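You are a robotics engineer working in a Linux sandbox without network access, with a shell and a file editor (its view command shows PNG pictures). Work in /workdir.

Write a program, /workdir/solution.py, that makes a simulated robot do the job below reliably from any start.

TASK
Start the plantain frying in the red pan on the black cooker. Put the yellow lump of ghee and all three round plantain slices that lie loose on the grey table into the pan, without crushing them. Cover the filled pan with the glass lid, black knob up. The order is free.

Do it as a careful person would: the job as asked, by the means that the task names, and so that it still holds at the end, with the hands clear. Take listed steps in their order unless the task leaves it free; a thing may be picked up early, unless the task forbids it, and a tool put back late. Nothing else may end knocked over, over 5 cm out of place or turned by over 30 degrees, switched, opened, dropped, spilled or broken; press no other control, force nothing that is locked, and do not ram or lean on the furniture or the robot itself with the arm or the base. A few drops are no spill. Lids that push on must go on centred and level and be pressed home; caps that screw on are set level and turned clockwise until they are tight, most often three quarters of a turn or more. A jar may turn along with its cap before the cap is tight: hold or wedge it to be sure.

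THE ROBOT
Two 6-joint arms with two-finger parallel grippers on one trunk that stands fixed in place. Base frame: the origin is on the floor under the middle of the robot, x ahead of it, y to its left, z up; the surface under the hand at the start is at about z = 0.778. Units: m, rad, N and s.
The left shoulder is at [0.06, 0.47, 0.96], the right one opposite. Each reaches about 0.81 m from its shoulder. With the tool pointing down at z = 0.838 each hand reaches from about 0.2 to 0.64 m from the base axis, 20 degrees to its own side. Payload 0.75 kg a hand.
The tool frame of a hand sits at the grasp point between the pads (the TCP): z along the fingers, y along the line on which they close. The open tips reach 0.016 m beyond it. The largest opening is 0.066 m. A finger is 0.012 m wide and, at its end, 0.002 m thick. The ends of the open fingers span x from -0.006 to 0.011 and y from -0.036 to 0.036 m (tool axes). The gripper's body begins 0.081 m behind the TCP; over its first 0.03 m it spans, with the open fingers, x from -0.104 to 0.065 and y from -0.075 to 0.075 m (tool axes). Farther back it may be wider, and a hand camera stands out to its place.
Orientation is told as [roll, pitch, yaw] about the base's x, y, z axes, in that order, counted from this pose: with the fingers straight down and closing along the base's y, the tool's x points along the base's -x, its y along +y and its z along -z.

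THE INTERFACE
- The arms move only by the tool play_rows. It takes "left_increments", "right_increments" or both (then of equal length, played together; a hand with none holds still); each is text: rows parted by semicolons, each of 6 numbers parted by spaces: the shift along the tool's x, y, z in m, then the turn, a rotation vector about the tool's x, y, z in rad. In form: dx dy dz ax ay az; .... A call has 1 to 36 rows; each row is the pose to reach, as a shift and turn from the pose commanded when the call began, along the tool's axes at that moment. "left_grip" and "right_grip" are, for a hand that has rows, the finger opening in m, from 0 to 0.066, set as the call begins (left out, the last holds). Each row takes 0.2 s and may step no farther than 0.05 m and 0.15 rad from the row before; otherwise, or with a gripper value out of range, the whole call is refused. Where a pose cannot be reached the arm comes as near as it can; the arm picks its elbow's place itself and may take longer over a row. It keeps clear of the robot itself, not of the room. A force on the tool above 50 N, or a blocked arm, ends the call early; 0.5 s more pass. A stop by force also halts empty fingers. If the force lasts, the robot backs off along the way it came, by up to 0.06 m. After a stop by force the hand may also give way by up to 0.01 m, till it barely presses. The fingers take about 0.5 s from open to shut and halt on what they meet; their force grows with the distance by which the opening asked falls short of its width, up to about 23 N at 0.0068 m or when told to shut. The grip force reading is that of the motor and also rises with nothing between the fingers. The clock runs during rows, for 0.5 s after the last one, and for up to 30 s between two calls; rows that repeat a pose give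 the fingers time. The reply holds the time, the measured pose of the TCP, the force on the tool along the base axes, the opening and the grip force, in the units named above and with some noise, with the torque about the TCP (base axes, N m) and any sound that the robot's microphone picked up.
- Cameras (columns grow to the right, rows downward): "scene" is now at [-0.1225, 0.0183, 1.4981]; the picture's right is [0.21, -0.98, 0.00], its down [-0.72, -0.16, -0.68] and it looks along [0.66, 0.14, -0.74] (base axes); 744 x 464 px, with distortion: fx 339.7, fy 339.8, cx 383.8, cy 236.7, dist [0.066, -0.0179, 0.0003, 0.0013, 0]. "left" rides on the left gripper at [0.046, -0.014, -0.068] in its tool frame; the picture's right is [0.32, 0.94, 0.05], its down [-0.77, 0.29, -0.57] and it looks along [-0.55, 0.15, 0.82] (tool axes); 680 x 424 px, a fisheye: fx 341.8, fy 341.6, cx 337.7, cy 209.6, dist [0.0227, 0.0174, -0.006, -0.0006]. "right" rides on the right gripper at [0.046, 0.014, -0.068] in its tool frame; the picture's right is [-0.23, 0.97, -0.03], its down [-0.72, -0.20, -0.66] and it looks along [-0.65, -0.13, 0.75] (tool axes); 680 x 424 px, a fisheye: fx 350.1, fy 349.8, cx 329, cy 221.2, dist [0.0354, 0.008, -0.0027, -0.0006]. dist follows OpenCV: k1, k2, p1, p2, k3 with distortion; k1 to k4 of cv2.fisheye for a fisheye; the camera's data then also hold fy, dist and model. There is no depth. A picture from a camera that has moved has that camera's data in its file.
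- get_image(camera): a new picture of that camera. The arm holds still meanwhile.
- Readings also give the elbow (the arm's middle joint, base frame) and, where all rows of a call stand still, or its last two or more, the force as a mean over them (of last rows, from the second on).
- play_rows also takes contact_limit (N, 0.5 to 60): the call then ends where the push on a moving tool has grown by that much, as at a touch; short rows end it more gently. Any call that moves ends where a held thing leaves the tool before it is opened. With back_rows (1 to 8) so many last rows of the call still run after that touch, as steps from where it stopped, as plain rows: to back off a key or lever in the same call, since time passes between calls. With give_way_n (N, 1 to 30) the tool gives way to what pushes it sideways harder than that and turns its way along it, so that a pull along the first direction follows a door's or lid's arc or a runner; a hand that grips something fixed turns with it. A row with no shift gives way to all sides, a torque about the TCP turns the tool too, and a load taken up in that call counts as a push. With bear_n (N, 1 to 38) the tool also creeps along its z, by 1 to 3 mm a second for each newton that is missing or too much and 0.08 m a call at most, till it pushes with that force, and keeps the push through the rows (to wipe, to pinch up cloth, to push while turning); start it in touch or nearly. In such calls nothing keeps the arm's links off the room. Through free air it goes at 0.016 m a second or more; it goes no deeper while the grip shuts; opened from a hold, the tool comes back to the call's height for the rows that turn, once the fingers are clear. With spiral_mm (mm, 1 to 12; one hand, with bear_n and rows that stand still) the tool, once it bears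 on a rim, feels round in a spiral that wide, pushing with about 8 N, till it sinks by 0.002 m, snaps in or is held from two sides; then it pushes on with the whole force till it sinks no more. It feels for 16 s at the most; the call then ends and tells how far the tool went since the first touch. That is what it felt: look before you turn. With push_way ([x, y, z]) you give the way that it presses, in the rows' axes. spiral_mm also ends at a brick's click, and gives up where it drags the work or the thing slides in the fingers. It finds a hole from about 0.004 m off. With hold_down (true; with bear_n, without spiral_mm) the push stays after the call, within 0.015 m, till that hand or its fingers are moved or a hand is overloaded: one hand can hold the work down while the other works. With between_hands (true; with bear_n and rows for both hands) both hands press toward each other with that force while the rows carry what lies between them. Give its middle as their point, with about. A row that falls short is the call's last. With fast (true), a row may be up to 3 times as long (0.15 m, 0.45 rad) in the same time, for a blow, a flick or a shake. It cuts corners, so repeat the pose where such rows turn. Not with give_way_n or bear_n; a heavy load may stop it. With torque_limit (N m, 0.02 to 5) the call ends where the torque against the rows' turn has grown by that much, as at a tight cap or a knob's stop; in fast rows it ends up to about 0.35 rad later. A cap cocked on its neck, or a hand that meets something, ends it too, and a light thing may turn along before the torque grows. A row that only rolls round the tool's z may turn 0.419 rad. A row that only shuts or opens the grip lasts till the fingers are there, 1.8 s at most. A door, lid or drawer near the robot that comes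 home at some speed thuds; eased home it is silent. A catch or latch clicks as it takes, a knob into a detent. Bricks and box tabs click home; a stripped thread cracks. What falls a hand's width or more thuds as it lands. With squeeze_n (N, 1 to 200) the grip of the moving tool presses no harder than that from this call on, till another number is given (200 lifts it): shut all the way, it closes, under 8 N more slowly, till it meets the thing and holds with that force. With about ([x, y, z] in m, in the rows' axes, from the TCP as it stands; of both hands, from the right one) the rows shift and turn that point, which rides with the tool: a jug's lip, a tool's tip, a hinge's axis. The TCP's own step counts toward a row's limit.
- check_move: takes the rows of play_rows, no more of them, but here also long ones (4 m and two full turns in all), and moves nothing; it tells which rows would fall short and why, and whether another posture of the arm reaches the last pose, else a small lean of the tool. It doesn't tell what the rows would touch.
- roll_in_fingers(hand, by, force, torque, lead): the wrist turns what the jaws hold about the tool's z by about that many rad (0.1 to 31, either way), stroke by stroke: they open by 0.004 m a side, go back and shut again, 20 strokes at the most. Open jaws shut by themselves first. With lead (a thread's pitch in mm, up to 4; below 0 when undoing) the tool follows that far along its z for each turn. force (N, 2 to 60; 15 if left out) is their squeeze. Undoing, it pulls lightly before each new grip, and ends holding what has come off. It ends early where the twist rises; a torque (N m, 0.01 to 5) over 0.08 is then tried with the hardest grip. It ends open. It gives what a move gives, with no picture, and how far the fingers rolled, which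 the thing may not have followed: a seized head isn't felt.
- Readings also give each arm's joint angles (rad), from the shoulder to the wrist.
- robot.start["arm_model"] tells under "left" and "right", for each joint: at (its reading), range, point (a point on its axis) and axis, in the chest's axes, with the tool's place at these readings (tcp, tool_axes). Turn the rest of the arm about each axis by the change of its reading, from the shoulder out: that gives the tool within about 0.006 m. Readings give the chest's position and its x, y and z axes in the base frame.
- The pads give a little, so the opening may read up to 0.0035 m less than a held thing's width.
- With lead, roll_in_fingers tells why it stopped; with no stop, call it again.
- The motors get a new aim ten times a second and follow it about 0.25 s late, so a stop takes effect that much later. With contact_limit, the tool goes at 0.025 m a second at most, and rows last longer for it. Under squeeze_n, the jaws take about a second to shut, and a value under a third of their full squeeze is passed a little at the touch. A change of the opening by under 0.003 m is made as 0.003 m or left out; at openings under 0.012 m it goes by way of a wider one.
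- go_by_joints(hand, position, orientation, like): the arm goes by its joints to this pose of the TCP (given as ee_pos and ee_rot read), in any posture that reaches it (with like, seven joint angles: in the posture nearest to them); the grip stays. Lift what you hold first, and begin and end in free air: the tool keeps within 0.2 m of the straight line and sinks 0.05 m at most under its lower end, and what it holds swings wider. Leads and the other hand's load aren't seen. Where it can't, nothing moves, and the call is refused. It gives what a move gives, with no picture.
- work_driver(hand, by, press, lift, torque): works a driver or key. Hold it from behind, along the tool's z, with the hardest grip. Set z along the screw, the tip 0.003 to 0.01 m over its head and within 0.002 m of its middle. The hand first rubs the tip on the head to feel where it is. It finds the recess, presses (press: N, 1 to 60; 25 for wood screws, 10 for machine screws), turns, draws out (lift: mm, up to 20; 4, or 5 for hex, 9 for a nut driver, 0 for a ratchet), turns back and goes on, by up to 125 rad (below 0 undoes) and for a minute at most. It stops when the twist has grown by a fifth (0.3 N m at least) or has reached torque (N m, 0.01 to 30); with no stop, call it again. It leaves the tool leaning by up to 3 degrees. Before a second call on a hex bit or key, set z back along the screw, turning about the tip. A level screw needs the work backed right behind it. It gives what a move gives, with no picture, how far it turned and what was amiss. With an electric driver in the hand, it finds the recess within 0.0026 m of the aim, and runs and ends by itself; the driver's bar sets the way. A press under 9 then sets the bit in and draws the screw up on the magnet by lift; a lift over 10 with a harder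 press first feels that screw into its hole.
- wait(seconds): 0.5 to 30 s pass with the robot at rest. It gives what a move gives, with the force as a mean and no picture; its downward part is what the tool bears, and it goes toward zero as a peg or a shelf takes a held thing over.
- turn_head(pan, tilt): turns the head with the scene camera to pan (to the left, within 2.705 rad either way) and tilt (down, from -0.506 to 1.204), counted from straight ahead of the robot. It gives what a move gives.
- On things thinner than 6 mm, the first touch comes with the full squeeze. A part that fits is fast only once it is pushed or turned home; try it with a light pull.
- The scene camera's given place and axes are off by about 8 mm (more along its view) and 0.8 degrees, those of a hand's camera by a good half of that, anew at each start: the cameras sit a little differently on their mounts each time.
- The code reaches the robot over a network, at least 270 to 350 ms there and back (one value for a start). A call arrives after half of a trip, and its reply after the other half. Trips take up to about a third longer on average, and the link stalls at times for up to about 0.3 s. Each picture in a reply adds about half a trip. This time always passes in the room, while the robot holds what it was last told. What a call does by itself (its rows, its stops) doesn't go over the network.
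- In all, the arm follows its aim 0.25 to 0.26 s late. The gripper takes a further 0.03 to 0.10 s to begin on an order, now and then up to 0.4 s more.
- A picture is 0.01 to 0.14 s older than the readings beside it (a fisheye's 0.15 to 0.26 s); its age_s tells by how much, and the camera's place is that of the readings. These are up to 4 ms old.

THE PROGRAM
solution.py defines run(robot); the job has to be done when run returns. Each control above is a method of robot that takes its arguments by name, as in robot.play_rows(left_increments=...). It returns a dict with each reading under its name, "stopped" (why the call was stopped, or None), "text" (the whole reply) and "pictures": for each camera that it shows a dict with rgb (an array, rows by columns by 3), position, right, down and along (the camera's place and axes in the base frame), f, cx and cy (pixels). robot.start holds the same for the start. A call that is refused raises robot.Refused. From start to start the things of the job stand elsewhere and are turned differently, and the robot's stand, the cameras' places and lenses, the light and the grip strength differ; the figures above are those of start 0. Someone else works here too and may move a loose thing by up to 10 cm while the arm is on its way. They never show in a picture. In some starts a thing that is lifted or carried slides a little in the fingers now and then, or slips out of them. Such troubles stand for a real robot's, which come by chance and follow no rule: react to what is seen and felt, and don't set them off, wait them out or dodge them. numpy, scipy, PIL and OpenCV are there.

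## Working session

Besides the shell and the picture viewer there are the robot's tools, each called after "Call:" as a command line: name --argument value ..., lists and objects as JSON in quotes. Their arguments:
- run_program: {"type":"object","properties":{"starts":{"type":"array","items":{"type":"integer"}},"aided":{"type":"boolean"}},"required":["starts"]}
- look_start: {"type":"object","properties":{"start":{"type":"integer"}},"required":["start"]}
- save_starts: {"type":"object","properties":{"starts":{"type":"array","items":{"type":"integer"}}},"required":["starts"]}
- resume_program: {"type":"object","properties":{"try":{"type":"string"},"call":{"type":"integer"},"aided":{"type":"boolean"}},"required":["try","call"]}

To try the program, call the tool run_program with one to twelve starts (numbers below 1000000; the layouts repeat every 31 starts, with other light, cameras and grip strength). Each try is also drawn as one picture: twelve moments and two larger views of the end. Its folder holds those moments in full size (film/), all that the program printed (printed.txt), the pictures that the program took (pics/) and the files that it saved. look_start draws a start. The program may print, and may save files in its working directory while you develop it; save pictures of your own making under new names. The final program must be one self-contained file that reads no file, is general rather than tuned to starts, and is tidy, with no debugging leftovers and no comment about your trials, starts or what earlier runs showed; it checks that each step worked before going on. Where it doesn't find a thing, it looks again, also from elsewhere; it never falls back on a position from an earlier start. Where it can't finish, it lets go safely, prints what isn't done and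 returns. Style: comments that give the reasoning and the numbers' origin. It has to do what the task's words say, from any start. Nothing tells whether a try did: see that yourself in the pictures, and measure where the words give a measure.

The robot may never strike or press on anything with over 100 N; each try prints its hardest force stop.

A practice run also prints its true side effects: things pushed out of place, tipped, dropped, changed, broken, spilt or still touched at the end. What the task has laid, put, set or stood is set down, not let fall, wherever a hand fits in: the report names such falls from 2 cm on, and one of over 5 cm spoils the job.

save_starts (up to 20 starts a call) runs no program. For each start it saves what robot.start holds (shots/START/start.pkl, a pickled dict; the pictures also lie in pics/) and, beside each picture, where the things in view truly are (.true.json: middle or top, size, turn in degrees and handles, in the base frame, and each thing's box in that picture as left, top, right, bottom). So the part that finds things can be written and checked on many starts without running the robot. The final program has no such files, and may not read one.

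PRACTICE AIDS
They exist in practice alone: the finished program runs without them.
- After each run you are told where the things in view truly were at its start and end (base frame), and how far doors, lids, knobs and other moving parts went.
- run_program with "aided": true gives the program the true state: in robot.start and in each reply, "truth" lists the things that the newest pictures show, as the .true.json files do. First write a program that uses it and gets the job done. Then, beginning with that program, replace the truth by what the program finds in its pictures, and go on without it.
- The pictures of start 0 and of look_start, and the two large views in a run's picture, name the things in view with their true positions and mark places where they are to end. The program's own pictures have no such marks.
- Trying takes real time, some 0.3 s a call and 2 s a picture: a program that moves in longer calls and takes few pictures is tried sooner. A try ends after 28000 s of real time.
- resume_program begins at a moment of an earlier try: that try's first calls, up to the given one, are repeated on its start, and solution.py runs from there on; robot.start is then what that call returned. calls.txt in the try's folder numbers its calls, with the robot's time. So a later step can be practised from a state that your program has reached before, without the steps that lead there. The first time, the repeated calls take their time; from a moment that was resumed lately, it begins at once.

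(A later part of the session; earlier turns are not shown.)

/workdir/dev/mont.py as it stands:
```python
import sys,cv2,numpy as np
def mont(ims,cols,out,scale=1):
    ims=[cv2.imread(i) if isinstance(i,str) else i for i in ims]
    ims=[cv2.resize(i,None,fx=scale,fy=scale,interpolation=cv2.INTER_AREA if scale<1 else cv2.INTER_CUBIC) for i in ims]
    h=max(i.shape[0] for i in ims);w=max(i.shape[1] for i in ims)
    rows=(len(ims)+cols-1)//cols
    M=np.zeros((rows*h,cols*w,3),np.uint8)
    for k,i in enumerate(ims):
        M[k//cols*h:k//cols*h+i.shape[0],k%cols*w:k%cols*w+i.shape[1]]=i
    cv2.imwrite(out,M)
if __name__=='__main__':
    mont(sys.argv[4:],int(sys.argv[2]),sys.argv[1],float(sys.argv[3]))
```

```bash
cd /workdir && sed -n 288,372p src/50_job.py
```

```text
        width = np.ptp(rays @ axes[:, 1] / (rays @ sight)) * (sight @ sight)
        print('  width %.4f ghee %s'%(width,self.is_ghee(food))) #dbg
        height = self.OVER + PAN_DEPTH * (food.support == "cooker")
        arm.move(self.aim(food, offset) + height * UP, axes, 0.5)
        return width

    def feel_for_table(self, food, offset):
        """The ghee is a low dome that only tips right at the table can hold. So they feel for
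        the table, which also corrects the map; if that moves the aim, they come down anew."""
        world, arm = self.map, self.right
        for again in range(3):
            if again:
                arm.swing_up(0.055)
            aim = self.aim(food, offset)
            if not arm.descend(aim, 0.015):
                raise Trouble("the fingertips don't find the table")
            # Pictures give the table's height within 1 cm, an earlier touch within 3 mm.
            felt = any(isinstance(view, Touch) for view in world.sightings)
            if (arm.tip - aim)[2] > (0.007 if felt else 0.014):
                raise Bump("something stops the hand above the table")
            print('  touch at',arm.tip-aim,'b %.1f'%arm.bearing) #dbg
            world.note(Touch("right", self.reading), "touch", None, None)
            world.solve()
            if apart(arm.tip, self.aim(food, offset)) < 0.004:
                break
        # Tips that press on the table don't slide. This is half of the shoulder's friction,
        # which takes the load off them but doesn't lift them yet.
        arm.swing_up(0.02)
        print('  eased',arm.tip-self.aim(food, offset),'b %.1f'%arm.bearing) #dbg

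    def pick(self, food, axes, offset):
        world, arm = self.map, self.right
        width = self.hover(food, axes, offset)
        if food.support == "cooker":            # in short steps, and not right down onto its keys
            for height in np.arange(0.093, 0.0, -0.01):
                if arm.descend(self.aim(food, offset) + height * UP) and height > 0.01:
                    raise Bump("something stops the hand above the cooker")
        else:
            self.feel_for_table(food, offset)
        tip, food.grasp = arm.pose()
        food.seat = TIP + (world.spot(food) - tip) @ food.grasp * [1, 0, 1]
        if not self.sees_in_hand(food):
            raise Trouble("a piece of food is not between the fingers")
        self.held, arm.rest = food, arm.pose()
        world.food.remove(food)
        # The ghee yields even to the lightest force, and a slice does so in time. So the opening
        # stops the fingers too: 3.5 mm for the pads' give, and 2 mm a side to nip the food.
        # Ghee that lies lengthwise between them is too thin at its ends to be held there.
        nipped = (min(width, food.shape.short + 0.001) if self.is_ghee(food) else width) - 0.0075
        # Tips that still drag on the table get more force, yet less than the 7 N that dent food.
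        for squeeze in (1.8, 3.2, 4.5, 4.5):
            arm.grip(nipped, squeeze)
            print('  gripped',arm.tip-self.aim(food, offset),'opening',arm.opening,'b %.1f'%arm.bearing) #dbg
            if arm.opening < nipped + 0.0065:
                break
            arm.swing_up(0.003, 0.1)
        self.look('right') #dbg

    def drag(self, food, axes, offset):
        """Lay a fingertip on a piece that can't be taken where it lies, and draw it out from
        behind the cooker or nearer."""
        world, arm = self.map, self.right
        self.hover(food, axes, offset)
        arm.descend(self.aim(food, offset), 0.0 if self.is_ghee(food) else 0.006)
        world.food = []
        tip=arm.tip;print('  drawn from',arm.tip-self.aim(food, offset),'b %.1f'%arm.bearing);self.look('right') #dbg
        if world.beside_cooker(world.spot(food)) < 0.1:
            arm.nudge(0.06 * heading(arm.azimuth(arm.tip) - np.pi / 2), 0.15)
            print('  drawn',arm.tip-tip,'b %.1f'%arm.bearing);self.look('right') #dbg
            return
        for _ in range(4):
            # On the way in, the shoulder has to rise, and the piece would bear all its friction.
            # The motor takes most of that over, at about 1 N m for each 4 mm of command.
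            arm.swing_up(0.004 * (arm.bearing + 2.0))
            position, axes = arm.command
            arm.play(position - 0.01 * heading(arm.azimuth(position) + 0.5), axes, 0.15)
            print('  drawn',arm.tip-tip,'b %.1f'%arm.bearing) #dbg
        self.look('right') #dbg

    def lift(self):
        """Raise the food slowly by a finger's breadth, and see that it has come along."""
        arm, floor = self.right, self.map.level(self.held.support)
        for _ in range(3):
            # A nipped slice pushes back with 2 N. One that doesn't is narrower than it looked.
            if not self.is_ghee(self.held) and self.reading["right_grasp_force"] < 1.4:
```

```bash
cd /workdir && cat src/10_head.py src/40_arm.py
```

```text
"""Put the ghee and the plantain slices into the pan and cover it with the lid.

The right hand moves the food, the left hand the lid. The arms' readings are some degrees
off, so all pictures go into one least-squares map that holds the things' places together
with the cameras' errors. Each thing is looked at again just before it is touched, and each
step is checked in a picture afterwards. Units: m, rad and N, in the base frame.
"""
import contextlib
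import itertools

import cv2
import numpy as np
from scipy import ndimage
from scipy.spatial.transform import Rotation

UP = np.array([0.0, 0.0, 1.0])
DOWN = np.diag([-1.0, 1.0, -1.0])       # the tool's axes at roll = pitch = yaw = 0
AHEAD = np.array([0.47, 0.0, 0.0])      # middle of the area that both hands reach

# Usual sizes of the things. They only start the search; the map measures them anew.
TABLE_Z = 0.778
COOKER_HEIGHT = 0.06
COOKER_SIZE = np.array([0.31, 0.38])
PAN_DEPTH = 0.065
PAN_RADIUS = 0.118                      # inner edge of the steel rim
LID_RADIUS = 0.119                      # middle of the lid's steel band
LID_RISE = 0.004                        # height of that band over the rim, with the lid seated
KNOB_HEIGHT = 0.055                     # middle of the knob's cap over the lid's foot
KNOB_WIDTH = 0.042
FOOD_MIDDLE = 0.006                     # half the thickness of a slice or of the ghee
FOOD_RADIUS = 0.022
PIECES = 4                              # the ghee and three slices

# The hand, in tool axes, from the robot's data.
TIP = np.array([0.003, 0.0, 0.016])     # midway between the fingers' ends
TIP_HALF_WIDTH = 0.005
OPEN = 0.066
FULL_SQUEEZE = 200                      # this value of squeeze_n lifts the limit on the grip

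ANGLES = np.linspace(0, 2 * np.pi, 120, endpoint=False)     # 6 mm apart on the pan's rim


class Trouble(Exception):
    """A step could not be done."""


class Bump(Trouble):
    """A hand has met something where it expected free room."""


# ---------------------------------------------------------------- geometry

def unit(vectors):
    return vectors / np.linalg.norm(vectors, axis=-1, keepdims=True)


def turn(vector):
    """Rotation matrix of a rotation vector."""
    return cv2.Rodrigues(np.asarray(vector, float))[0]


def turn_vector(matrix):
    return Rotation.from_matrix(matrix).as_rotvec()


def heading(angle):
    return np.array([np.cos(angle), np.sin(angle), 0.0])


def flat(vector):
    return np.array([vector[0], vector[1], 0.0])


def apart(a, b):
    """Horizontal distance."""
    return float(np.hypot(a[0] - b[0], a[1] - b[1]))


def circle(centre, radii):
    """Places on level circles, as an array of angles by radii."""
    ways = np.column_stack([np.cos(ANGLES), np.sin(ANGLES), np.zeros_like(ANGLES)])
    return centre + ways[:, None, :] * np.asarray(radii)[..., None]


def on_table(places):
    """Whether places lie in the part of the room where the table is sought."""
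    return (places[..., 0] > 0.2) & (places[..., 0] < 1.0) & (abs(places[..., 1]) < 0.7)


def attitude(azimuth, lean):
    """Tool axes with the fingers leaning from straight down toward the azimuth, closing level."""
    angles = np.stack(np.broadcast_arrays(azimuth, np.pi - np.asarray(lean)), -1)
    return Rotation.from_euler("ZY", angles).as_matrix()


def combinations(*ranges):
    return [grid.ravel() for grid in np.meshgrid(*ranges)]


def read_pose(reading, hand):
    axes = Rotation.from_euler("xyz", reading[hand + "_ee_rot"]).as_matrix() @ DOWN
    return np.array(reading[hand + "_ee_pos"], float), axes


def finger_outline(side, opening):
    """Corners of one finger's cross-sections, from its end to its root."""
    # z, middle in x, half width in x, thickness in y, as the hand's silhouette shows them.
    sections = [(0.016, 0.003, 0.005, 0.002), (-0.014, 0.001, 0.014, 0.016),
                (-0.026, 0.001, 0.019, 0.020), (-0.038, 0.0, 0.023, 0.024),
                (-0.048, 0.0, 0.028, 0.025), (-0.068, 0.0, 0.021, 0.026)]
    return np.array([[x + sign * half, side * (opening / 2 + depth), z]
                     for z, x, half, thickness in sections
                     for sign in (1, -1) for depth in (thickness, 0.0)])


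# ---------------------------------------------------------------- the arms

class Arm:
    """One arm's geometry and moves. Targets are true places of the point between the fingertips.

    The shoulder's friction makes a rising hand trail its command by up to 4 cm, a sinking one
    by a few millimetres. So every exact place is approached from above, and lifts are generous.
    """

    def __init__(self, job, hand):
        self.job, self.hand = job, hand
        start = job.reading
        model = start["arm_model"][hand]
        shoulder, elbow, wrist = (np.array(model["point"][i]) for i in (1, 3, 5))
        self.shoulder = shoulder + start["chest position"]
        self.upper, self.fore = np.linalg.norm(elbow - shoulder), np.linalg.norm(wrist - elbow)
        self.wrist = np.array(model["tool_axes"]) @ (wrist - model["tcp"])
        self.least_rise = (np.arcsin((elbow - shoulder)[2] / self.upper)
                           - (model["range"][1][1] - model["at"][1]))
        self.command = read_pose(start, hand)
        self.frictions = []                     # the bearing after each move of a sinking shoulder
        camera, (position, axes) = start["pictures"][hand], self.command
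        self.lens = (camera["position"] - position) @ axes
        along, down = (np.array(camera[way]) @ axes for way in ("along", "down"))
        self.camera_body = self.lens - 0.01 * along
        # The camera's freest line of sight is midway between the fingers, just above their tips.
        self.sight = unit(unit(TIP - self.lens) - 0.12 * down)
        self.rest = None                        # the pose in which what it holds was last supported

    # Geometry; position and axes are the TCP's and may be stacks of them.

    def azimuth(self, place):
        return np.arctan2(place[1] - self.shoulder[1], place[0] - self.shoulder[0])

    def posture(self, position, axes):
        """Elbow, wrist, and by how much the wrist could go farther out."""
        wrist = position + axes @ self.wrist
        span = wrist - self.shoulder
        out, length = unit(span * [1, 1, 0]), np.linalg.norm(span, axis=-1, keepdims=True)
        slope = np.arcsin(span[..., 2:] / length)

        def elbow_at(rise):
            return self.shoulder + self.upper * (np.cos(rise) * out + np.sin(rise) * UP)

        cosine = (self.upper ** 2 + length ** 2 - self.fore ** 2) / (2 * self.upper * length)
        # Reach ends at the shoulder's stop, or with the elbow 0.24 rad short of straight.
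        farthest = elbow_at(np.maximum(self.least_rise, slope + 0.12))
        return (elbow_at(slope + np.arccos(np.clip(cosine, -1, 1))), wrist,
                self.fore - np.linalg.norm(wrist - farthest, axis=-1))

    def reaches(self, position, axes, spare=0.001):
        """In reach, and with the wrist bent down: a straight one can't turn the hand sideways."""
        elbow, wrist, left = self.posture(position, axes)
        under = unit(np.cross(np.cross(UP, wrist - self.shoulder), wrist - elbow))
        return (left > spare) & ((under * axes[..., 2]).sum(-1) > 0.2)

    def bend(self, position, axes):
        """The elbow's angle. Under about 1 rad, the hand bobs by millimetres at every order."""
        length = np.linalg.norm(position + axes @ self.wrist - self.shoulder, axis=-1)
        return 2 * np.arccos(np.minimum(length / (self.upper + self.fore), 1))

    def twists(self, position, axes):
        """Turn and shift of the TCP for one radian of each joint, as columns."""
        elbow, wrist, _ = self.posture(position, axes)
        side, forearm = unit(np.cross(UP, wrist - self.shoulder)), unit(wrist - elbow)
        lines = [(UP, self.shoulder), (side, self.shoulder), (side, elbow), (forearm, wrist),
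                 (unit(np.cross(forearm, axes[:, 2])), wrist), (axes[:, 2], wrist)]
        return np.array([[*axis, *np.cross(axis, position - point)] for axis, point in lines]).T

    def body(self, opening):
        """The hand's outline as balls (x, y, z, radius) in tool axes."""
        points = [*finger_outline(1, opening), *finger_outline(-1, opening)]
        points += itertools.product((-0.021, 0.021), np.linspace(-0.075, 0.075, 11),
                                    (-0.081, -0.1))                                     # rail
        points += itertools.product((-0.104, -0.06), (-0.022, 0.022), (-0.085, -0.12))  # bracket
        balls = [(*point, 0.0) for point in points] + [(*self.camera_body, 0.013)]
        return np.array(balls + [(-0.008, 0.0, z, 0.03) for z in (-0.12, -0.16, -0.2)])

    # Readings.

    def error(self, position, axes):
        world = self.job.map
        return world.arm_error(self.hand, self.twists(position, axes), world.latest.get(self.hand))

    def wrist_error(self):
        position, axes = read_pose(self.job.reading, self.hand)
        twist, shift = self.error(position, axes)
        return shift + (twist - np.eye(3)) @ axes @ self.wrist

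    def pose(self):
        """True place of the point between the fingertips, and the tool's true axes."""
        position, axes = read_pose(self.job.reading, self.hand)
        twist, shift = self.error(position, axes)
        return position + shift + twist @ axes @ TIP, twist @ axes

    @property
    def tip(self):
        return self.pose()[0]

    @property
    def opening(self):
        return self.job.reading[self.hand + "_gripper_width"]

    @property
    def bearing(self):
        """The moment in N m that holds the shoulder up besides its motor: friction and touch.
        Unlike the force reading itself, it is free of the elbow's friction."""
        position, axes = read_pose(self.job.reading, self.hand)
        lever = position + axes @ self.wrist - self.shoulder
        return np.cross(lever, self.job.reading[self.hand + "_force"]) @ unit(np.cross(lever, UP))

    def touches(self):
        """Friction at rest is a quarter more than in motion; 0.9 N m is three times the noise."""
        return self.bearing > 1.25 * np.percentile(self.frictions or [2.5], 75) + 0.9

    # Moves.

    def call(self, rows, **options):
        text = ";".join(" ".join(f"{number:.5f}" for number in row) for row in rows)
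        before = self.job.reading[self.hand + "_joint angles"][1]
        self.job.reading = self.job.robot.play_rows(**{self.hand + "_increments": text}, **options)
        position, axes = read_pose(self.job.reading, self.hand)
        trace('%.1f'%self.job.reading['clock'],self.hand[0],len(rows),'cmd',self.command[0],'err',np.round(1000*(position-self.command[0]),1),np.round(np.degrees(turn_vector(axes@self.command[1].T)),1),'b %.1f'%self.bearing,'w',self.opening,self.job.reading[self.hand+'_grasp_force'],'q',self.job.reading[self.hand+'_joint angles'],self.job.reading['stopped']) #dbg
        # Twice as far off as friction and load leave a free arm.
        astray = (np.linalg.norm(position - self.command[0]) > 0.08
                  or np.linalg.norm(turn_vector(axes.T @ self.command[1])) > 0.22)
        if self.job.reading["stopped"] or astray:
            self.command = position, axes       # the next rows count from where it halted
            reason = self.job.reading["stopped"] or "it fell short"
            kind = Trouble if "held thing" in reason else Bump
            raise kind(f"the {self.hand} arm halted: {reason}")
        if self.job.reading[self.hand + "_joint angles"][1] > before + 0.012:
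            self.frictions.append(self.bearing)

    def play(self, position, axes, pace):
        """Go straight to a commanded pose of the TCP, easing in and out; pace 1 is the fastest."""
        while True:
            start, frame = self.command
            whole = np.concatenate([(position - start) @ frame, turn_vector(frame.T @ axes)])
            # Easing makes the longest row pi / 2 times the mean; rows allow 0.05 m and 0.15 rad.
            rows = max(np.linalg.norm(whole[:3]) / 0.03, np.linalg.norm(whole[3:]) / 0.09) / pace
            share = min(1.0, 35 / max(rows, 1))
            whole *= share
            self.command = start + frame @ whole[:3], frame @ turn(whole[3:])
            ease = 0.5 - 0.5 * np.cos(np.linspace(0, np.pi, int(rows * share) + 2)[1:])
            self.call(ease[:, None] * whole)
            if share == 1.0:
                return

    def resync(self):
        """Set the command anew: rows count from it, and it drifts where one falls short."""
        position, axes = self.command
        with contextlib.suppress(self.job.robot.Refused):
            self.job.reading = self.job.robot.go_by_joints(
                hand=self.hand, position=position.tolist(),
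                orientation=Rotation.from_matrix(axes @ DOWN).as_euler("xyz").tolist(),
                like=[float(angle) for angle in self.job.reading[self.hand + "_joint angles"]])

    def move(self, tip, axes, pace=1.0):
        """Bring the fingertips to a place; the hand leans more or less where reach demands it."""
        side = unit(np.cross(tip - self.shoulder, UP))
        for lean in sorted(np.arange(-50, 100) * 0.01, key=abs):
            true_axes = turn(lean * side) @ axes
            position = tip - true_axes @ TIP
            twist, shift = self.error(position, true_axes)
            if self.reaches(position - shift, twist.T @ true_axes):
                return self.play(position - shift, twist.T @ true_axes, pace)
        raise Trouble(f"{np.round(tip, 2)} is out of the {self.hand} arm's reach")

    def nudge(self, shift, pace=0.5):
        """Shift the fingertips a little by waist, shoulder and wrist. The elbow stays, since
        a nearly straight arm would turn each of its millimetres into several in height."""
        position, axes = self.command
        goal = position + axes @ TIP + shift
        for _ in range(4):
            tip, wrist = position + axes @ TIP, position + axes @ self.wrist
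            side = unit(np.cross(UP, wrist - self.shoulder))
            lines = [(side, wrist), (side, self.shoulder), (UP, self.shoulder)]
            effect = np.column_stack([np.cross(axis, tip - point) for axis, point in lines])
            for (axis, point), angle in zip(lines, np.linalg.solve(effect, goal - tip)):
                swing = turn(axis * angle)
                position, axes = point + swing @ (position - point), swing @ axes
        self.play(position, axes, pace)

    def swing_up(self, height, pace=0.5):
        """Raise the command by the shoulder alone, which always stays within reach."""
        position, axes = self.command
        side = unit(np.cross(position + axes @ self.wrist - self.shoulder, UP))
        swing = turn(side * height / apart(position, self.shoulder))
        self.play(self.shoulder + swing @ (position - self.shoulder), swing @ axes, pace)

    def descend(self, goal, beyond=0.0):
        """Sink onto a place in ever shorter steps, each making good the sideways error, and on
        by up to beyond. Ends at a touch, and tells whether there was one."""
        for _ in range(25):
            gap = goal - self.tip
            if gap[2] > beyond - 0.0015:
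                return False
            # The arm gives about 1 mm for each newton, so a last step of 3 mm touches lightly.
            sideways = np.clip(flat(gap), -0.012, 0.012) * (gap[2] < -0.003)
            self.nudge(sideways + min(0.6 * gap[2], -0.003) * UP)
            if self.touches():
                return True
        raise Trouble(f"the {self.hand} hand doesn't come down")

    def grip(self, opening, squeeze=FULL_SQUEEZE):
        self.call(np.zeros((1, 6)), squeeze_n=squeeze,
                  **{self.hand + "_grip": float(np.clip(opening, 0, OPEN))})
```

```bash
cd /workdir && cat src/45_kitchen.py
```

```text
# ---------------------------------------------------------------- what is where

class Food:
    """A piece of food outside the pan."""

    def __init__(self, landmark, blob):
        self.landmark, self.support = landmark, blob.support
        self.shape = blob                   # the sighting from most nearly above
        self.yellows = []                   # its colour in each picture of the hand's camera
        self.last = None                    # the view and the ray of the newest sighting
        self.grasp = self.seat = None       # the tool's axes as it was taken; its place in them


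class Kitchen(Map):
    """The map, with the things of the job as its landmarks."""

    # The pan's cross-section, as shares of its radius and depth: floor, wall, rim and handle.
    PAN_PROFILE = np.array([(0.0, 0.06), (0.62, 0.06), (0.85, 0.3), (1.0, 1.0), (1.25, 1.42),
                            (1.39, 1.42)])

    def __init__(self, arms):
        super().__init__(arms)
        self.pan = self.cooker = self.knob = None       # the cooker's is its far right corner
        self.rims = self.walls = None       # the bare pan, as the head and the right hand saw it
        self.open_views = {hand: [] for hand in arms}   # taken with the fingers wide open
        self.tips = {hand: {1: [], -1: []} for hand in arms}
        self.food = []
        self.filling = []                   # places of the food in the pan, from its centre
        self.berth = 0.0                    # the cooker counts as so much larger once it was bumped

    def level(self, support):
        top = self.where(self.cooker)[2]
        return {"table": self.table, "cooker": top, "pan": top + 0.004}[support]

    def spot(self, food):
        """A piece's place, on the line of its newest sighting in case it was moved a little."""
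        view, ray = food.last
        sight = view.axes @ ray
        return view.origin + sight * (sight @ (self.where(food.landmark) - view.origin))

    def beside_cooker(self, points):
        """Horizontal distance from the cooker. Its corners are rounded by 15 mm, and its far
        side lies 3 mm beyond the edge that the pictures show."""
        ahead, left = (heading(self.extra(self.cooker) + angle) for angle in (0, np.pi / 2))
        local = (points - self.where(self.cooker) - 0.003 * ahead) @ np.column_stack([-ahead, left])
        beyond = np.maximum(abs(local - COOKER_SIZE / 2) - COOKER_SIZE / 2 + 0.015, 0)
        return np.maximum(np.linalg.norm(beyond, axis=-1) - 0.015, 0)

    def surface(self, view, ray):
        """What a piece of food on this ray lies on, and that surface's level."""
        rim = self.where(self.pan)
        if apart(view.on_level(ray, rim[2]), rim) < self.extra(self.pan):
            support = "pan"
        elif self.beside_cooker(view.on_level(ray, self.level("cooker"))) == 0:
            support = "cooker"
        else:
            support = "table"
        return support, self.level(support)

    def clearance(self, points, but=None):
        """Distance of points from cooker, pan and food, each taken as solid down to the table,
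        so that a hand which is clear stays clear on its way straight up."""
        def distance(sideways, top):
            return np.hypot(np.maximum(sideways, 0), np.maximum(points[..., 2] - top, 0))

        def radius(centre):
            return np.linalg.norm((points - centre)[..., :2], axis=-1)

        rim, top = self.where(self.pan), self.level("cooker")
        least, out = distance(self.beside_cooker(points) - self.berth, top), radius(rim)
        shares = np.linspace(*self.PAN_PROFILE[[1, -1], 0], 15)[1:]
        if but and but.support == "cooker":     # there the hand has to feel for the handles instead
            least, shares = np.inf, shares[shares < 1.1]
        for share in shares:
            height = top + (rim[2] - top) * np.interp(share, *self.PAN_PROFILE.T)
            least = np.minimum(least, distance(abs(out - share * self.extra(self.pan)), height))
        lumps = [self.where(food.landmark) for food in self.food if food is not but]
        for lump in lumps + [rim + offset for offset in self.filling]:
            least = np.minimum(least, distance(radius(lump) - FOOD_RADIUS, lump[2] + FOOD_MIDDLE))
        return least

    # Sightings. In each, doubt is how far off the camera's own error may show a thing: 6 mm
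    # for the head once it is in the map, and up to 5 cm for a hand, whose arm errs by degrees.

    def note_fingertips(self, view):
        """The open fingers' tips, seen by the hand's own camera, show how that camera sits.
        The room passes behind them, so only they stay dark in all pictures so far."""
        views, tips = self.open_views[view.camera], self.tips[view.camera]
        if view.opening < OPEN - 0.002 or all(len(found) >= 3 for found in tips.values()):
            return
        views.append(view)
        brightest = np.max([cv2.GaussianBlur(each.grey, (0, 0), 0.7) for each in views], axis=0)
        for side, found in tips.items():
            tip = find_fingertip(view, brightest, side)
            found += [] if tip is None else [tip]
        if all(tips.values()):
            self.sightings.get(views[0], []).clear()        # one sighting holds the median of all
            self.note(views[0], "tips", None,
                      view.rays([np.median(found, axis=0) for found in tips.values()]))
            self.solve((200, 20))
            self.place(view)
        print('tips',view.camera,{s:np.array(t).tolist() for s,t in tips.items()},self.value[view.camera,"mount"]*1000) #dbg

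    def rim_in(self, view, span):
        """Places on the pan's rim, sought within span of where it was; None if it isn't seen."""
        if self.pan is None:
            guess, radius = AHEAD + (self.table + COOKER_HEIGHT + PAN_DEPTH) * UP, PAN_RADIUS
        else:
            guess, radius = self.where(self.pan), self.extra(self.pan)
        ring = search_ring(view, guess, radius * np.linspace(0.9, 1.1, 11), span)
        places = trace_ring(view, *ring, 0.01)
        print('  rim',view.camera,len(places),*( [fit_circle(places)[0]-guess,'%.4f'%fit_circle(places)[1]] if len(places)>5 else [])) #dbg
        return places if len(places) > 0.3 * len(ANGLES) else None

    def note_pan(self, view, doubt):
        """Enter the rim. If it is farther off than the camera can err, the pan has been moved."""
        places = self.rim_in(view, 0.25 if self.pan is None else 0.13)
        if places is None:
            return False
        centre = fit_circle(places)[0]
        if self.pan is None:
            self.pan = self.landmark(centre, COOKER_HEIGHT + PAN_DEPTH, 0.004, PAN_RADIUS, 0.004)
        elif apart(centre, self.where(self.pan)) > doubt:
            print('  PAN MOVED') #dbg
            height, radius = self.value[self.pan][2:]
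            self.pan = self.landmark(centre, height, 0.001, radius, 0.001)
        self.note(view, "ring", self.pan, view.rays_to(places))
        return True

    def find_cooker(self, view):
        """Trace the right and the far edge of the black top that the pan stands on."""
        middle = flat(self.where(self.pan)) + (self.table + COOKER_HEIGHT) * UP
        ahead, left = heading(0.0), heading(np.pi / 2)
        right = trace_edge(view, middle - 0.16 * (ahead + left), ahead, -left, 0.32, 0.12, 0.35)
        if len(right) < 20:
            return False
        yaw = np.arctan(np.polyfit(right[:, 0], right[:, 1], 1)[0])
        ahead, left = heading(yaw), heading(yaw + np.pi / 2)
        start = middle + 0.16 * ahead + (right.mean(axis=0) - middle) @ left * left
        far = trace_edge(view, start, left, ahead, COOKER_SIZE[1], 0.1, 0.04)
        if len(far) < 10:
            return False
        corner = start + (far.mean(axis=0) - start) @ ahead * ahead
        self.cooker = self.landmark(corner, COOKER_HEIGHT, 0.002, yaw, 0.1)
        return True

    def note_cooker(self, view, doubt):
        corner, yaw = self.where(self.cooker), self.extra(self.cooker)
        ahead, left = heading(yaw), heading(yaw + np.pi / 2)
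        for kind, along, outward, length in (("far edge", left, ahead, COOKER_SIZE[1]),
                                             ("right edge", -ahead, -left, COOKER_SIZE[0])):
            # From outside, the cooker's side shows, and the outline is its foot instead.
            if (view.origin - corner) @ outward < -0.01:
                places = trace_edge(view, corner, along, outward, length, doubt + 0.01, 0.15)
                if len(places) >= 10:
                    self.note(view, kind, self.cooker, view.rays_to(places))

    def note_food(self, view, doubt, discover=True):
        """Enter the loose food that a view shows whole; gives the blob of each piece seen."""
        blobs = [blob for blob in find_food(view, self.surface)
                 if blob.whole and blob.support != "pan"]
        seen = {}
        if blobs and self.food:
            places = np.array([self.where(food.landmark) for food in self.food])
            sights = unit(places - view.origin)[:, None]
            gaps = np.array([blob.centre for blob in blobs]) - places[:, None]
            gaps -= sights * (gaps * sights).sum(axis=2, keepdims=True)     # square to the sight
            # The camera's error shifts all pieces alike, by no more than doubt.
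            shifts = [np.zeros(3)] + [gap for gap in gaps.reshape(-1, 3) if gap @ gap < doubt ** 2]
            shift = min(shifts, key=lambda s: 0.2 * np.linalg.norm(s) + np.minimum(
                np.linalg.norm(gaps - s, axis=2).min(axis=1), 0.015).sum())
            for food, misses in zip(self.food, np.linalg.norm(gaps - shift, axis=2)):
                if misses.min() < 0.012 and blobs[misses.argmin()] not in seen.values():
                    seen[food] = blobs[misses.argmin()]
            print('  food shift',shift*1000,'matched',len(seen),'of',len(self.food)) #dbg
        for blob in blobs:
            if discover and blob.is_lump() and blob not in seen.values():
                landmark = self.landmark(blob.centre, blob.centre[2] - self.table, 0.002)
                self.food.append(Food(landmark, blob))
                seen[self.food[-1]] = blob
                print('  new food',view.camera,blob.support,blob.centre,'%.0f/%.0f y%.2f'%(blob.short*1e3,blob.long*1e3,blob.yellow)) #dbg
        for food, blob in seen.items():
            self.note(view, "point", food.landmark, blob.ray)
            food.last = view, blob.ray
            if view.camera != "scene":
                if not food.yellows or blob.steepness > food.shape.steepness:
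                    food.shape = blob
                food.yellows.append(blob.yellow)
        return seen

    def note_filling(self, view):
        """Count the pieces in the pan as discs that fit into its yellow; foam is too fine."""
        rim, step = self.where(self.pan), 0.001
        grid = level_grid(flat(rim) + (self.level("pan") + FOOD_MIDDLE) * UP, 0.11, step)
        yellow = view.sample(yellowness(view), grid) > 0.085
        yellow &= np.linalg.norm((grid - rim)[..., :2], axis=2) < 0.105
        self.filling = []
        while True:
            depth = ndimage.distance_transform_edt(yellow) * step
            if depth.max() < 0.4 * FOOD_RADIUS:
                print('  filling',np.array(self.filling)[...,:2].round(3).tolist()) #dbg
                return
            middle = grid.reshape(-1, 3)[depth.argmax()]
            self.filling.append(middle - rim)
            yellow &= np.linalg.norm(grid - middle, axis=2) > 1.2 * FOOD_RADIUS

    def note_knob(self, view, guess, doubt):
        """Enter the lid's knob; if it is farther off than the camera can err, it has been moved."""
        knobs = find_knobs(view, flat(guess) + (self.table + KNOB_HEIGHT) * UP, 0.18)
        print('  knobs',view.camera,[((k-guess).round(4),round(w,4)) for k,w in knobs]) #dbg
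        if not knobs:
            return False
        knob, width = min(knobs, key=lambda found: apart(found[0], guess))
        ray, distance = view.rays_to(knob), np.linalg.norm(knob - view.origin)
        if (self.knob is None
                or np.linalg.norm(view.rays_to(self.where(self.knob)) - ray) * distance > doubt):
            self.knob = self.landmark(knob, KNOB_HEIGHT, 0.003, KNOB_WIDTH, 0.001)
        self.note(view, "point", self.knob, ray)
        self.note(view, "width", self.knob, width / distance)
        self.solve()
        return True

    def cord_side(self, view):
        """The way from the knob to where the black cord lies on the lid's band; 0 if it doesn't."""
        band = flat(self.where(self.knob)) + (self.table + 0.015) * UP
        darkest = view.sample(view.grey, circle(band, LID_RADIUS + np.arange(-7, 15) * 0.002))
        pull = np.maximum(0.55 - darkest.min(axis=1), 0) @ circle(np.zeros(3), [1.0])[:, 0]
        print('  cord',pull) #dbg
        return unit(pull) if np.linalg.norm(pull) > 1 else np.zeros(3)      # 1: some 2 cm of cord

    def note_bare_pan(self, views):
        self.rims = [find_band(view, self.where(self.pan), 0.03) for view in views]
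        self.walls = [trace_wall(view, rim) for view, rim in zip(views, self.rims)]

    def pan_shift(self, views):
        """How far the pan has slid since it was seen bare. Its wall shows even under the lid."""
        shift, ways = np.zeros(3), np.tile(circle(np.zeros(3), [1.0])[:, 0], (len(views), 1))
        for scale in np.geomspace(0.02, 0.001, 8):
            walls = [trace_wall(view, rim + shift) for view, rim in zip(views, self.rims)]
            change = np.nan_to_num(np.ravel(walls) - np.ravel(self.walls), nan=1.0)
            weighted = ways.T / (1 + (change / scale) ** 2) ** 2
            shift += np.linalg.solve(weighted @ ways + 0.01 * np.eye(3), weighted @ change)
        print('  wall',shift,(abs(change) < 0.002).sum()) #dbg
        if (abs(change) < 0.002).sum() < len(ANGLES) / 8 or np.linalg.norm(shift) > 0.025:
            raise Trouble("the pan is no longer where it was")
        return shift

    def lid_offset(self, views, rise=0.0):
        """How far the lid's band is from its seat, by two lines of sight; rise is a first guess.
        The cameras have seen the bare rim from the same places, so their errors drop out."""
        seat, offset = self.pan_shift(views) + LID_RISE * UP, rise * UP
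        for span in (0.05, 0.01):
            normal, pull = np.zeros((3, 3)), np.zeros(3)
            for view, rim in zip(views, self.rims):
                band = find_band(view, rim + seat + offset, span)
                sight = unit(band - view.origin)
                across = np.eye(3) - np.outer(sight, sight)
                normal, pull = normal + across, pull + across @ (band - rim - seat)
            offset = np.linalg.solve(normal, pull)
        print('  lid ring',offset);lidtruth() #dbg
        return offset
```

```bash
cd /workdir && ls runs | tail -40 && cat dev/up.py && cat dev/foodonly.py && cat dev/wrap.py && cat dev/build.sh && cat dev/g2.py
```

```text
025_start29
025_start4
025_start76
026_start22
027_start107
027_start18
027_start19
027_start25
027_start26
027_start27
027_start29
027_start30
027_start65
027_start90
028_start26
028_start29
029_start12
029_start26
029_start4
029_start7
029_start78
029_start9
030_start107
030_start26
030_start28
030_start59
030_start65
030_start7
031_start14430
031_start157187
031_start170138
031_start26940
031_start328301
031_start544745
031_start554199
031_start585560
031_start623844
031_start830836
031_start895038
031_start977084
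# usage: up.py cols scale crop run:firstcall-lastcall[:camera] ...   (pictures of an unaided run)
import glob,cv2,sys
sys.path.insert(0,'/workdir/dev')
from mont import mont
cols,scale,crop=int(sys.argv[1]),float(sys.argv[2]),int(sys.argv[3]);ims=[]
for a in sys.argv[4:]:
    d,l,*c=a.split(':');lo,hi=map(int,l.split('-'))
    for f in sorted(glob.glob('/workdir/runs/'+d.replace('_','_start')+'/pics/*%s.png'%(c[0] if c else 'right'))):
        n=int(f.split('/')[-1][:3])
        if lo<=n<=hi:
            im=cv2.imread(f)
            if crop: im=im[0:260,170:510].copy()
            cv2.putText(im,'%s:%d'%(d[4:],n),(3,20),0,.7,(255,0,0),2);ims.append(im)
mont(ims,cols,'/workdir/dev/m1.png',scale)
def _run(robot):
    job=Job(robot);job.patience=12
    job.survey_cooker();job.fill_pan();job.park(job.right);print('Missing',job.missing())

# ---- development wrapper
import builtins,pickle,traceback
np.set_printoptions(precision=4,suppress=True,linewidth=220)
_F=open('trace.txt','w');_LOG=[];_T={};_N=[0]
def trace(*a): builtins.print('      .',*a,file=_F,flush=True)
def print(*a):
    builtins.print(*a,file=_F,flush=True)
    if isinstance(a[0],str) and a[0][:1].isupper(): builtins.print(*a)
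class _Robot:
    def __init__(s,r): s.r=r;s.start=r.start;s.Refused=r.Refused;_LOG.append(('start',{},r.start));s.tr(r.start)
    def tr(s,r):
        for t in r.get('truth') or []:
            k=t['name']
            if k=='plantain slice':
                near=[q for q in _T if q.startswith(k) and apart(_T[q]['centre'],t['centre'])<.02];k=near[0] if near else k+str(len(_T))
            _T[k]=t
    def __getattr__(s,n):
        def f(**k):
            r=getattr(s.r,n)(**k);_LOG.append((n,k,r));s.tr(r)
            if n=='get_image':_N[0]+=1;builtins.print('  [pic %d call %d %s]'%(_N[0],len(_LOG)-1,k['camera']),file=_F,flush=True)
            return r
        return f
def report(job,tag):
    K=job.map;o=[]
    if 'induction cooker' in _T:
        ck=_T['induction cooker'];z0=ck['foot_top_z'][0];yaw=np.radians(ck['yaw']);cor=np.array(ck['centre'])+.155*heading(yaw)+.1915*heading(yaw-np.pi/2)+[0,0,.03]
        r=lambda v:np.round(1000*np.array(v),1)
        o+=['table',r(K.table-z0),'corner',r(K.where(K.cooker)-cor),'pan',r(K.where(K.pan)-[*_T['red kadai pan']['centre'][:2],z0+.125])]
        F=np.array([t['centre'] for k,t in _T.items() if k.startswith('plantain s') or k=='ghee lump'])
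        for f in K.food:
            p=K.where(f.landmark);o+=[r(p-F[np.linalg.norm(F-p,axis=1).argmin()])]
        if K.knob is not None and 'glass pan lid' in _T: o+=['knob',r(K.where(K.knob)-_T['glass pan lid']['handles'][0])]
    print('  report',tag,*o)
def lidtruth():
    if 'glass pan lid' in _T:
        l,p=_T['glass pan lid'],_T['red kadai pan'];print('  lidtruth',np.array(l['centre'])-p['centre'],'tilt',l['tilt'],'foot',round(l['foot_top_z'][0]-p['foot_top_z'][0],4))
_run=run
def run(robot):
    try: _run(_Robot(robot))
    except Exception: print('Crash',traceback.format_exc())
    finally: pickle.dump(_LOG,open('log.pkl','wb'))
#!/bin/bash
cd /workdir
if [ "$1" = dev ]; then cat src/*.py dev/wrap.py $2 > solution.py; else cat src/*.py | grep -v '#dbg$' > solution.py; fi
python -m py_compile solution.py && wc -l solution.py
import sys,re,pickle,numpy as np,cv2
sys.path.insert(0,'/workdir/dev')
from mont import mont
ims=[]
for run in sys.argv[1:]:
    d='/workdir/runs/'+run.replace('_','_start');t=open(d+'/trace.txt').read();L=pickle.load(open(d+'/log.pkl','rb'))
    for blk in t.split('plan swing')[1:]:
        m=re.search(r'eased[^\n]*\n  \[pic \d+ call (\d+)',blk)
        if not m or 'ghee True' not in blk: continue
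        i=int(m.group(1));z0=L[i-1][2]['right_ee_pos'][2];o='';pics=[L[i][2]['pictures']['right']['rgb']]
        for n,k,r in L[i+1:i+30]:
            if n=='get_image':
                if k['camera']=='right':pics.append(r['pictures']['right']['rgb'])
                continue
            if k.get('right_grip',0)>.044: break
            o+=' %s%.1f/%.1f@%.0f'%('[%.1f,%s]'%(k['right_grip']*1e3,k['squeeze_n']) if 'right_grip' in k else '',r['right_gripper_width']*1e3,r['right_grasp_force'],1e3*(r['right_ee_pos'][2]-z0))
            if r['right_ee_pos'][2]-z0>.05: break
        print(run,re.search(r'  width (\S+)',blk).group(1),'MISS'*('missed a piece' in blk or 'slipped away' in blk),o)
        for p in pics[1:3]:
            im=p[50:240,200:500,::-1];im=np.clip(im*(150/np.median(im)),0,255).astype(np.uint8);cv2.putText(im,run,(3,20),0,.6,(255,0,0),2);ims.append(im)
mont(ims,6,'/workdir/dev/m1.png',.82)
```

```bash
cd /workdir && cat runs/031_start623844/printed.txt | head -40; ls runs/031_start623844/pics | grep png | wc -l; sed -n 1,5p runs/031_start623844/calls.txt; cat src/20_view.py | sed -n 1,200p
```

```text
Looking again: the fingers missed a piece of food.
Looking again: the right arm halted: stopped in row 5 (right hand): the held thing left the tool; the commanded pose is now the measured one.
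Looking again: the fingers missed a piece of food.
Looking again: a piece of food is no longer where it was.
Looking again: a piece of food is no longer where it was.
Looking again: a piece of food is no longer where it was.
Looking again: a piece of food is no longer where it was.
Looking again: a piece of food is no longer where it was.
Looking again: a piece of food is no longer where it was.
Looking again: a piece of food is no longer where it was.
Not done: 1 of the 4 pieces were not seen in the pan.
Not done: the pan is not covered.
102
1 2.9 s play_rows
2 3.9 s go_by_joints
3 4.2 s get_image
4 7.7 s play_rows
5 8.8 s go_by_joints
# ---------------------------------------------------------------- pictures

class View:
    """A picture, freed of its colour cast, with its camera's lens and place."""

    def __init__(self, camera, picture, reading):
        self.camera = camera
        self.lens = np.array([[picture["f"], 0, picture["cx"]],
                              [0, picture.get("fy", picture["f"]), picture["cy"]], [0, 0, 1.0]])
        self.distortion = np.array(picture.get("dist", np.zeros(5)), float)
        self.fisheye = picture.get("model") == "fisheye"
        axes = np.column_stack([picture["right"], picture["down"], picture["along"]])
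        self.told = np.array(picture["position"], float), Rotation.from_matrix(axes).as_matrix()
        self.origin, self.axes = self.told      # Map.place corrects these
        if camera != "scene":
            self.tool = read_pose(reading, camera)
            self.opening = reading[camera + "_gripper_width"]

        # The table is grey and makes up most of the light pixels in its direction: scale it to 1.
        rgb = picture["rgb"].astype(np.float32)
        rows, columns = np.mgrid[:rgb.shape[0]:6, :rgb.shape[1]:6].reshape(2, -1)
        places = self.on_level(self.rays(np.column_stack([columns, rows])), TABLE_Z)
        sample = rgb[rows, columns]
        light = sample.min(axis=1) >= 0.5 * np.percentile(sample.min(axis=1), 95)
        table = light & on_table(places)
        self.rgb = rgb / np.median(sample[table if table.sum() > 150 else light], axis=0)
        self.grey = self.rgb.mean(axis=2)
        self.free = np.ones(self.grey.shape, np.float32)    # 0 where a finger hides the room

    def pixels(self, local):
        """Pixels of points given in the camera's own axes."""
        x, y, z = np.moveaxis(local, -1, 0)
        k = self.distortion
        if self.fisheye:
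            r = np.hypot(x, y) + 1e-12
            t = np.minimum(np.arctan2(r, z), 1.5)
            scale = t * np.polyval([k[3], k[2], k[1], k[0], 1], t * t) / r
            u, v = x * scale, y * scale
        else:
            x, y = x / z, y / z
            s = x * x + y * y
            scale = np.polyval([k[4], k[1], k[0], 1], np.minimum(s, 2.5))
            u = x * scale + 2 * k[2] * x * y + k[3] * (s + 2 * x * x)
            v = y * scale + 2 * k[3] * x * y + k[2] * (s + 2 * y * y)
        return np.stack([u, v], -1) * self.lens.diagonal()[:2] + self.lens[:2, 2]

    def rays(self, pixels):
        """Unit rays through pixels, in the camera's own axes."""
        undistort = cv2.fisheye.undistortPoints if self.fisheye else cv2.undistortPoints
        ideal = undistort(np.array(pixels, float).reshape(-1, 1, 2), self.lens, self.distortion)
        return unit(np.column_stack([ideal[:, 0], np.ones(len(ideal))]))

    def rays_to(self, points):
        return unit((np.asarray(points) - self.origin) @ self.axes)

    def on_level(self, rays, z):
        """Where rays meet the level plane at height z."""
        ways = rays @ self.axes.T
        return self.origin + ways * (z - self.origin[2]) / np.minimum(ways[..., 2:], -0.02)

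    def sample(self, image, points):
        """An image's values at a two-dimensional array of places; 0 outside the picture."""
        return cv2.remap(image, self.pixels(self.rays_to(points)).astype(np.float32), None,
                         cv2.INTER_LINEAR)

    def sees(self, points):
        return self.sample(self.free, points) > 0.99

    def finger_pixels(self, side):
        position, axes = self.true_tool
        return self.pixels(self.rays_to(position + finger_outline(side, self.opening) @ axes.T))

    def mask_fingers(self):
        self.free[:] = 1
        for side in (1, -1):
            corners = np.rint(self.finger_pixels(side)).astype(np.int32)
            for i in range(0, len(corners) - 4, 4):
                cv2.fillConvexPoly(self.free, cv2.convexHull(corners[i:i + 8]), 0)
        self.free = cv2.erode(self.free, np.ones((9, 9), np.uint8))


def level_grid(centre, half, step, yaw=0.0):
    """Square grid of places round a centre; sampling a view there gives a plan view."""
    ticks = np.arange(-round(half / step), round(half / step) + 1) * step
    return (centre + ticks[:, None, None] * heading(yaw)
            + ticks[None, :, None] * heading(yaw + np.pi / 2))


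def patches(mask, least):
    """The connected parts of a mask that have at least so many pixels."""
    count, labels, stats, _ = cv2.connectedComponentsWithStats(mask.astype(np.uint8))
    return [labels == i for i in range(1, count) if stats[i, cv2.CC_STAT_AREA] >= least]


def outline_of(patch):
    contours, _ = cv2.findContours(patch.astype(np.uint8), cv2.RETR_EXTERNAL,
                                   cv2.CHAIN_APPROX_NONE)
    return max(contours, key=len)[:, 0]


class Blob:
    """A yellow patch of a picture, measured as a flat thing on the surface behind it."""

    def __init__(self, view, patch, yellow, surface):
        hull = cv2.convexHull(outline_of(patch))
        filled = cv2.fillConvexPoly(np.zeros(patch.shape, np.uint8), hull, 1)
        rays = view.rays(outline_of(filled))
        self.support, level = surface(view, rays.mean(axis=0))
        self.outline = view.on_level(rays, level + FOOD_MIDDLE)
        middle = self.outline.mean(axis=0)
        m = cv2.moments((1000 * (self.outline - middle)[:, :2]).astype(np.float32))
        area = max(m["m00"], 1.0)
        self.centre = middle + np.array([m["m10"], m["m01"], 0.0]) / area / 1000
        spread = np.linalg.eigvalsh([[m["mu20"], m["mu11"]], [m["mu11"], m["mu02"]]]) / area
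        self.short, self.long = 4 * np.sqrt(np.maximum(spread, 0.01)) / 1000    # as an ellipse
        self.ray = view.rays_to(self.centre)
        self.steepness = unit(view.origin - self.centre)[2]
        self.yellow = np.percentile(yellow[patch], 75)
        self.solid = patch.sum() / filled.sum()

        # Loose food has only grey or black round it, unlike a part of a jar or a nut in a bowl.
        around = (self.centre + 1.45 * (self.outline - self.centre))[None]
        self.alone = np.percentile(view.sample(yellow, around), 70) < 0.03 + 0.1 * self.yellow
        # On the table, black right beside it is the cooker or the pan, which may hide a part.
        cut = self.support == "table" and (
            (view.sample(view.grey, around) < 0.3) & view.sees(around)).mean() > 0.12
        grown = cv2.dilate(filled, np.ones((5, 5), np.uint8)) > 0
        self.whole = not cut and view.free[grown].all() and grown[1:-1, 1:-1].sum() == grown.sum()

    def is_lump(self):
        """Whether it is plump and convex, and near the 4 to 5 cm of a slice or the ghee."""
        return (self.short > 0.024 and self.long < min(1.9 * self.short, 0.072) and self.solid > 0.8
                and self.alone)


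def yellowness(view):
    """Lack of blue as a share of the brightness: under 0.06 for the table, 0.1 to 0.5 for a
    slice and more for the ghee. Red, green and dark things count as 0."""
    red, green, blue = cv2.split(cv2.GaussianBlur(view.rgb, (0, 0), 1.0))
    bright = (red + green) / 2
    share = (bright - blue) / np.maximum(bright, 0.7)
    return share * ((green > 0.55 * red) & (green < 1.25 * red) & (bright > 0.4))


def find_food(view, surface):
    """Yellow blobs no larger than a lump of food; surface names what a ray meets, and its level."""
    yellow = yellowness(view)
    blobs = []
    for patch in patches(yellow > 0.065, 15):
        # A blurred edge truly lies about where the colour has fallen to half.
        cores = patches(patch & (yellow > 0.45 * np.percentile(yellow[patch], 75)), 15)
        blobs += [Blob(view, core, yellow, surface) for core in cores]
    return [blob for blob in blobs
            if blob.long < 0.1 and blob.short > 0.01 and blob.yellow > 0.085
            and on_table(blob.centre)]


def find_knobs(view, guess, span):
    """Middles and widths of round black blobs of the knob's size with light all round them."""
    step = span / 300
    grid = level_grid(guess, span, step)
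    dark = (view.sample(cv2.GaussianBlur(view.grey, (0, 0), 0.8), grid) < 0.58) & view.sees(grid)
    # A disc of half the knob's width fits neither into the cord nor into the pan's handles.
    disc = cv2.getStructuringElement(cv2.MORPH_ELLIPSE, (int(KNOB_WIDTH / 2 / step) | 1,) * 2)
    knobs = []
    for patch in patches(cv2.morphologyEx(dark.astype(np.uint8), cv2.MORPH_OPEN, disc), disc.size):
        places = grid[patch]
        sight = unit(places.mean(axis=0) - view.origin)
        away = unit(flat(sight))
        across = np.cross(UP, away)
        width, length = np.ptp(places @ across), np.ptp(places @ away)
        # The neck shows on the near side, so go by the far edge. The cap's edge is rounded
        # by 5 mm, which a slanting view draws out.
        far = (places @ away).max() - 0.005 * (1 / -sight[2] - 1)
        centre = ((far - width / 2) * away + ((places @ across).min() + width / 2) * across
                  + guess[2] * UP)
        around = circle(centre, np.array([1.4 * width]))
        seen, light = view.sees(around), view.sample(view.grey, around) > 0.6
        if (0.7 < width / KNOB_WIDTH < 1.35 and 0.75 < length / width < 3
                and view.sees(circle(centre, np.array([0.6 * width]))).all()
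                and seen.mean() > 0.4 and light[seen].mean() > 0.7):
            knobs.append((centre, width))
    return knobs


def brightening(view, lines):
    """On each line of places, where dark turns to light, and whether it does so clearly."""
    values = np.minimum(view.sample(view.grey, lines), 0.9)
    slope = ndimage.gaussian_filter1d(values, 1.5, axis=1, order=1, mode="nearest")
    rows, best = np.arange(len(lines)), slope.argmax(axis=1)
    last = lines.shape[1] - 1
    before = values[rows, np.maximum(best - 8, 0)]
    after = ndimage.maximum_filter1d(values, 9, axis=1)[rows, np.minimum(best + 4, last)]
    clear = ((after - before > 0.13) & (before < 0.55) & (best > 1) & (best < last - 1)
             & view.sees(lines).all(axis=1))
    return lines[rows, best], clear


def search_ring(view, guess, radii, span):
    """Centre and radius of the bright ring round a dark disc that fits the picture best."""
```

```bash
cd /workdir && python dev/up.py 6 0.75 1 031_623844:125-260 && python dev/g2.py 029_12 029_26 029_4 029_7 029_78 029_9 027_107 027_18 027_25 027_27 027_29 027_30 027_65 027_90 | cut -c1-220; python dev/up.py 6 0.75 1 031_623844:125-260
```

```text
029_12 0.0427 MISS  [35.2,1.8]60.8/1.7@0 47.8/1.8@0 [35.2,3.2]39.8/1.2@0 36.1/0.1@7 36.1/0.1@17
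029_12 0.0411   [33.3,1.8]64.1/2.9@0 64.0/2.5@0 [33.3,3.2]63.8/2.5@0 63.8/2.8@0 [33.3,4.5]59.2/3.1@0 44.2/0.0@1 [33.3,4.5]32.8/0.9@1 32.6/0.6@18 32.6/0.3@106
029_26 0.0425   [34.1,1.8]63.6/1.3@-0 60.2/2.4@-0 [34.1,3.2]59.8/2.0@-0 46.9/0.0@0 [34.1,4.5]37.1/2.4@-0 34.2/0.1@9 34.2/1.2@9 34.2/0.5@39 34.2/0.6@126
029_4 0.0418   [34.3,1.8]33.5/0.2@-0 33.5/0.0@17 33.5/0.4@103
029_7 0.0427   [34.2,1.8]33.6/1.1@1 33.5/0.6@13 33.5/0.6@39 33.5/0.4@128
029_78 0.0485   [38.4,1.8]37.4/1.7@0 36.7/0.3@11 36.7/0.4@41 36.7/0.4@125
029_9 0.0423   [34.8,1.8]51.5/1.3@0 47.9/1.6@0 [34.8,3.2]39.8/1.4@0 34.7/0.7@13 34.7/0.4@39 34.7/0.0@133
027_107 0.0366 MISS  [29.1,1.8]27.4/1.0@1 27.4/0.6@1 30.4/0.1@8 27.4/0.0@40 30.1/0.6@128
027_107 0.0319   [24.4,1.8]49.5/1.4@-0 45.8/1.5@0 [24.4,3.2]32.7/1.7@0 23.5/2.8@0 [24.4,4.5]22.8/1.2@0 22.8/0.7@8 22.5/0.9@36 22.5/1.2@126
027_18 0.0432   [35.3,1.8]64.0/2.4@0 63.6/2.1@0 [35.3,3.2]61.8/2.4@-0 61.6/2.5@0 [35.3,4.5]52.8/0.5@0 33.8/1.6@1 [35.3,4.5]33.6/0.3@0 33.6/0.0@19 33.6/0.4@108
027_25 0.0426   [34.3,1.8]33.0/0.4@0 33.0/0.2@15 33.0/0.8@103
027_27 0.0417   [34.2,1.8]33.6/0.1@0 33.3/0.2@15 33.3/0.3@103
027_29 0.0413   [33.6,1.8]33.1/0.6@-0 32.9/0.8@19 32.9/0.2@107
027_30 0.0423   [34.1,1.8]33.3/0.6@-2 33.3/0.1@13 33.3/0.3@99
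027_65 0.0428   [35.3,1.8]35.2/0.5@-3 35.2/0.2@5 35.2/0.9@36 35.2/0.3@121
027_90 0.0444   [33.5,1.8]33.4/0.3@-0 33.2/0.4@8 33.2/0.1@39 33.2/0.4@127
```

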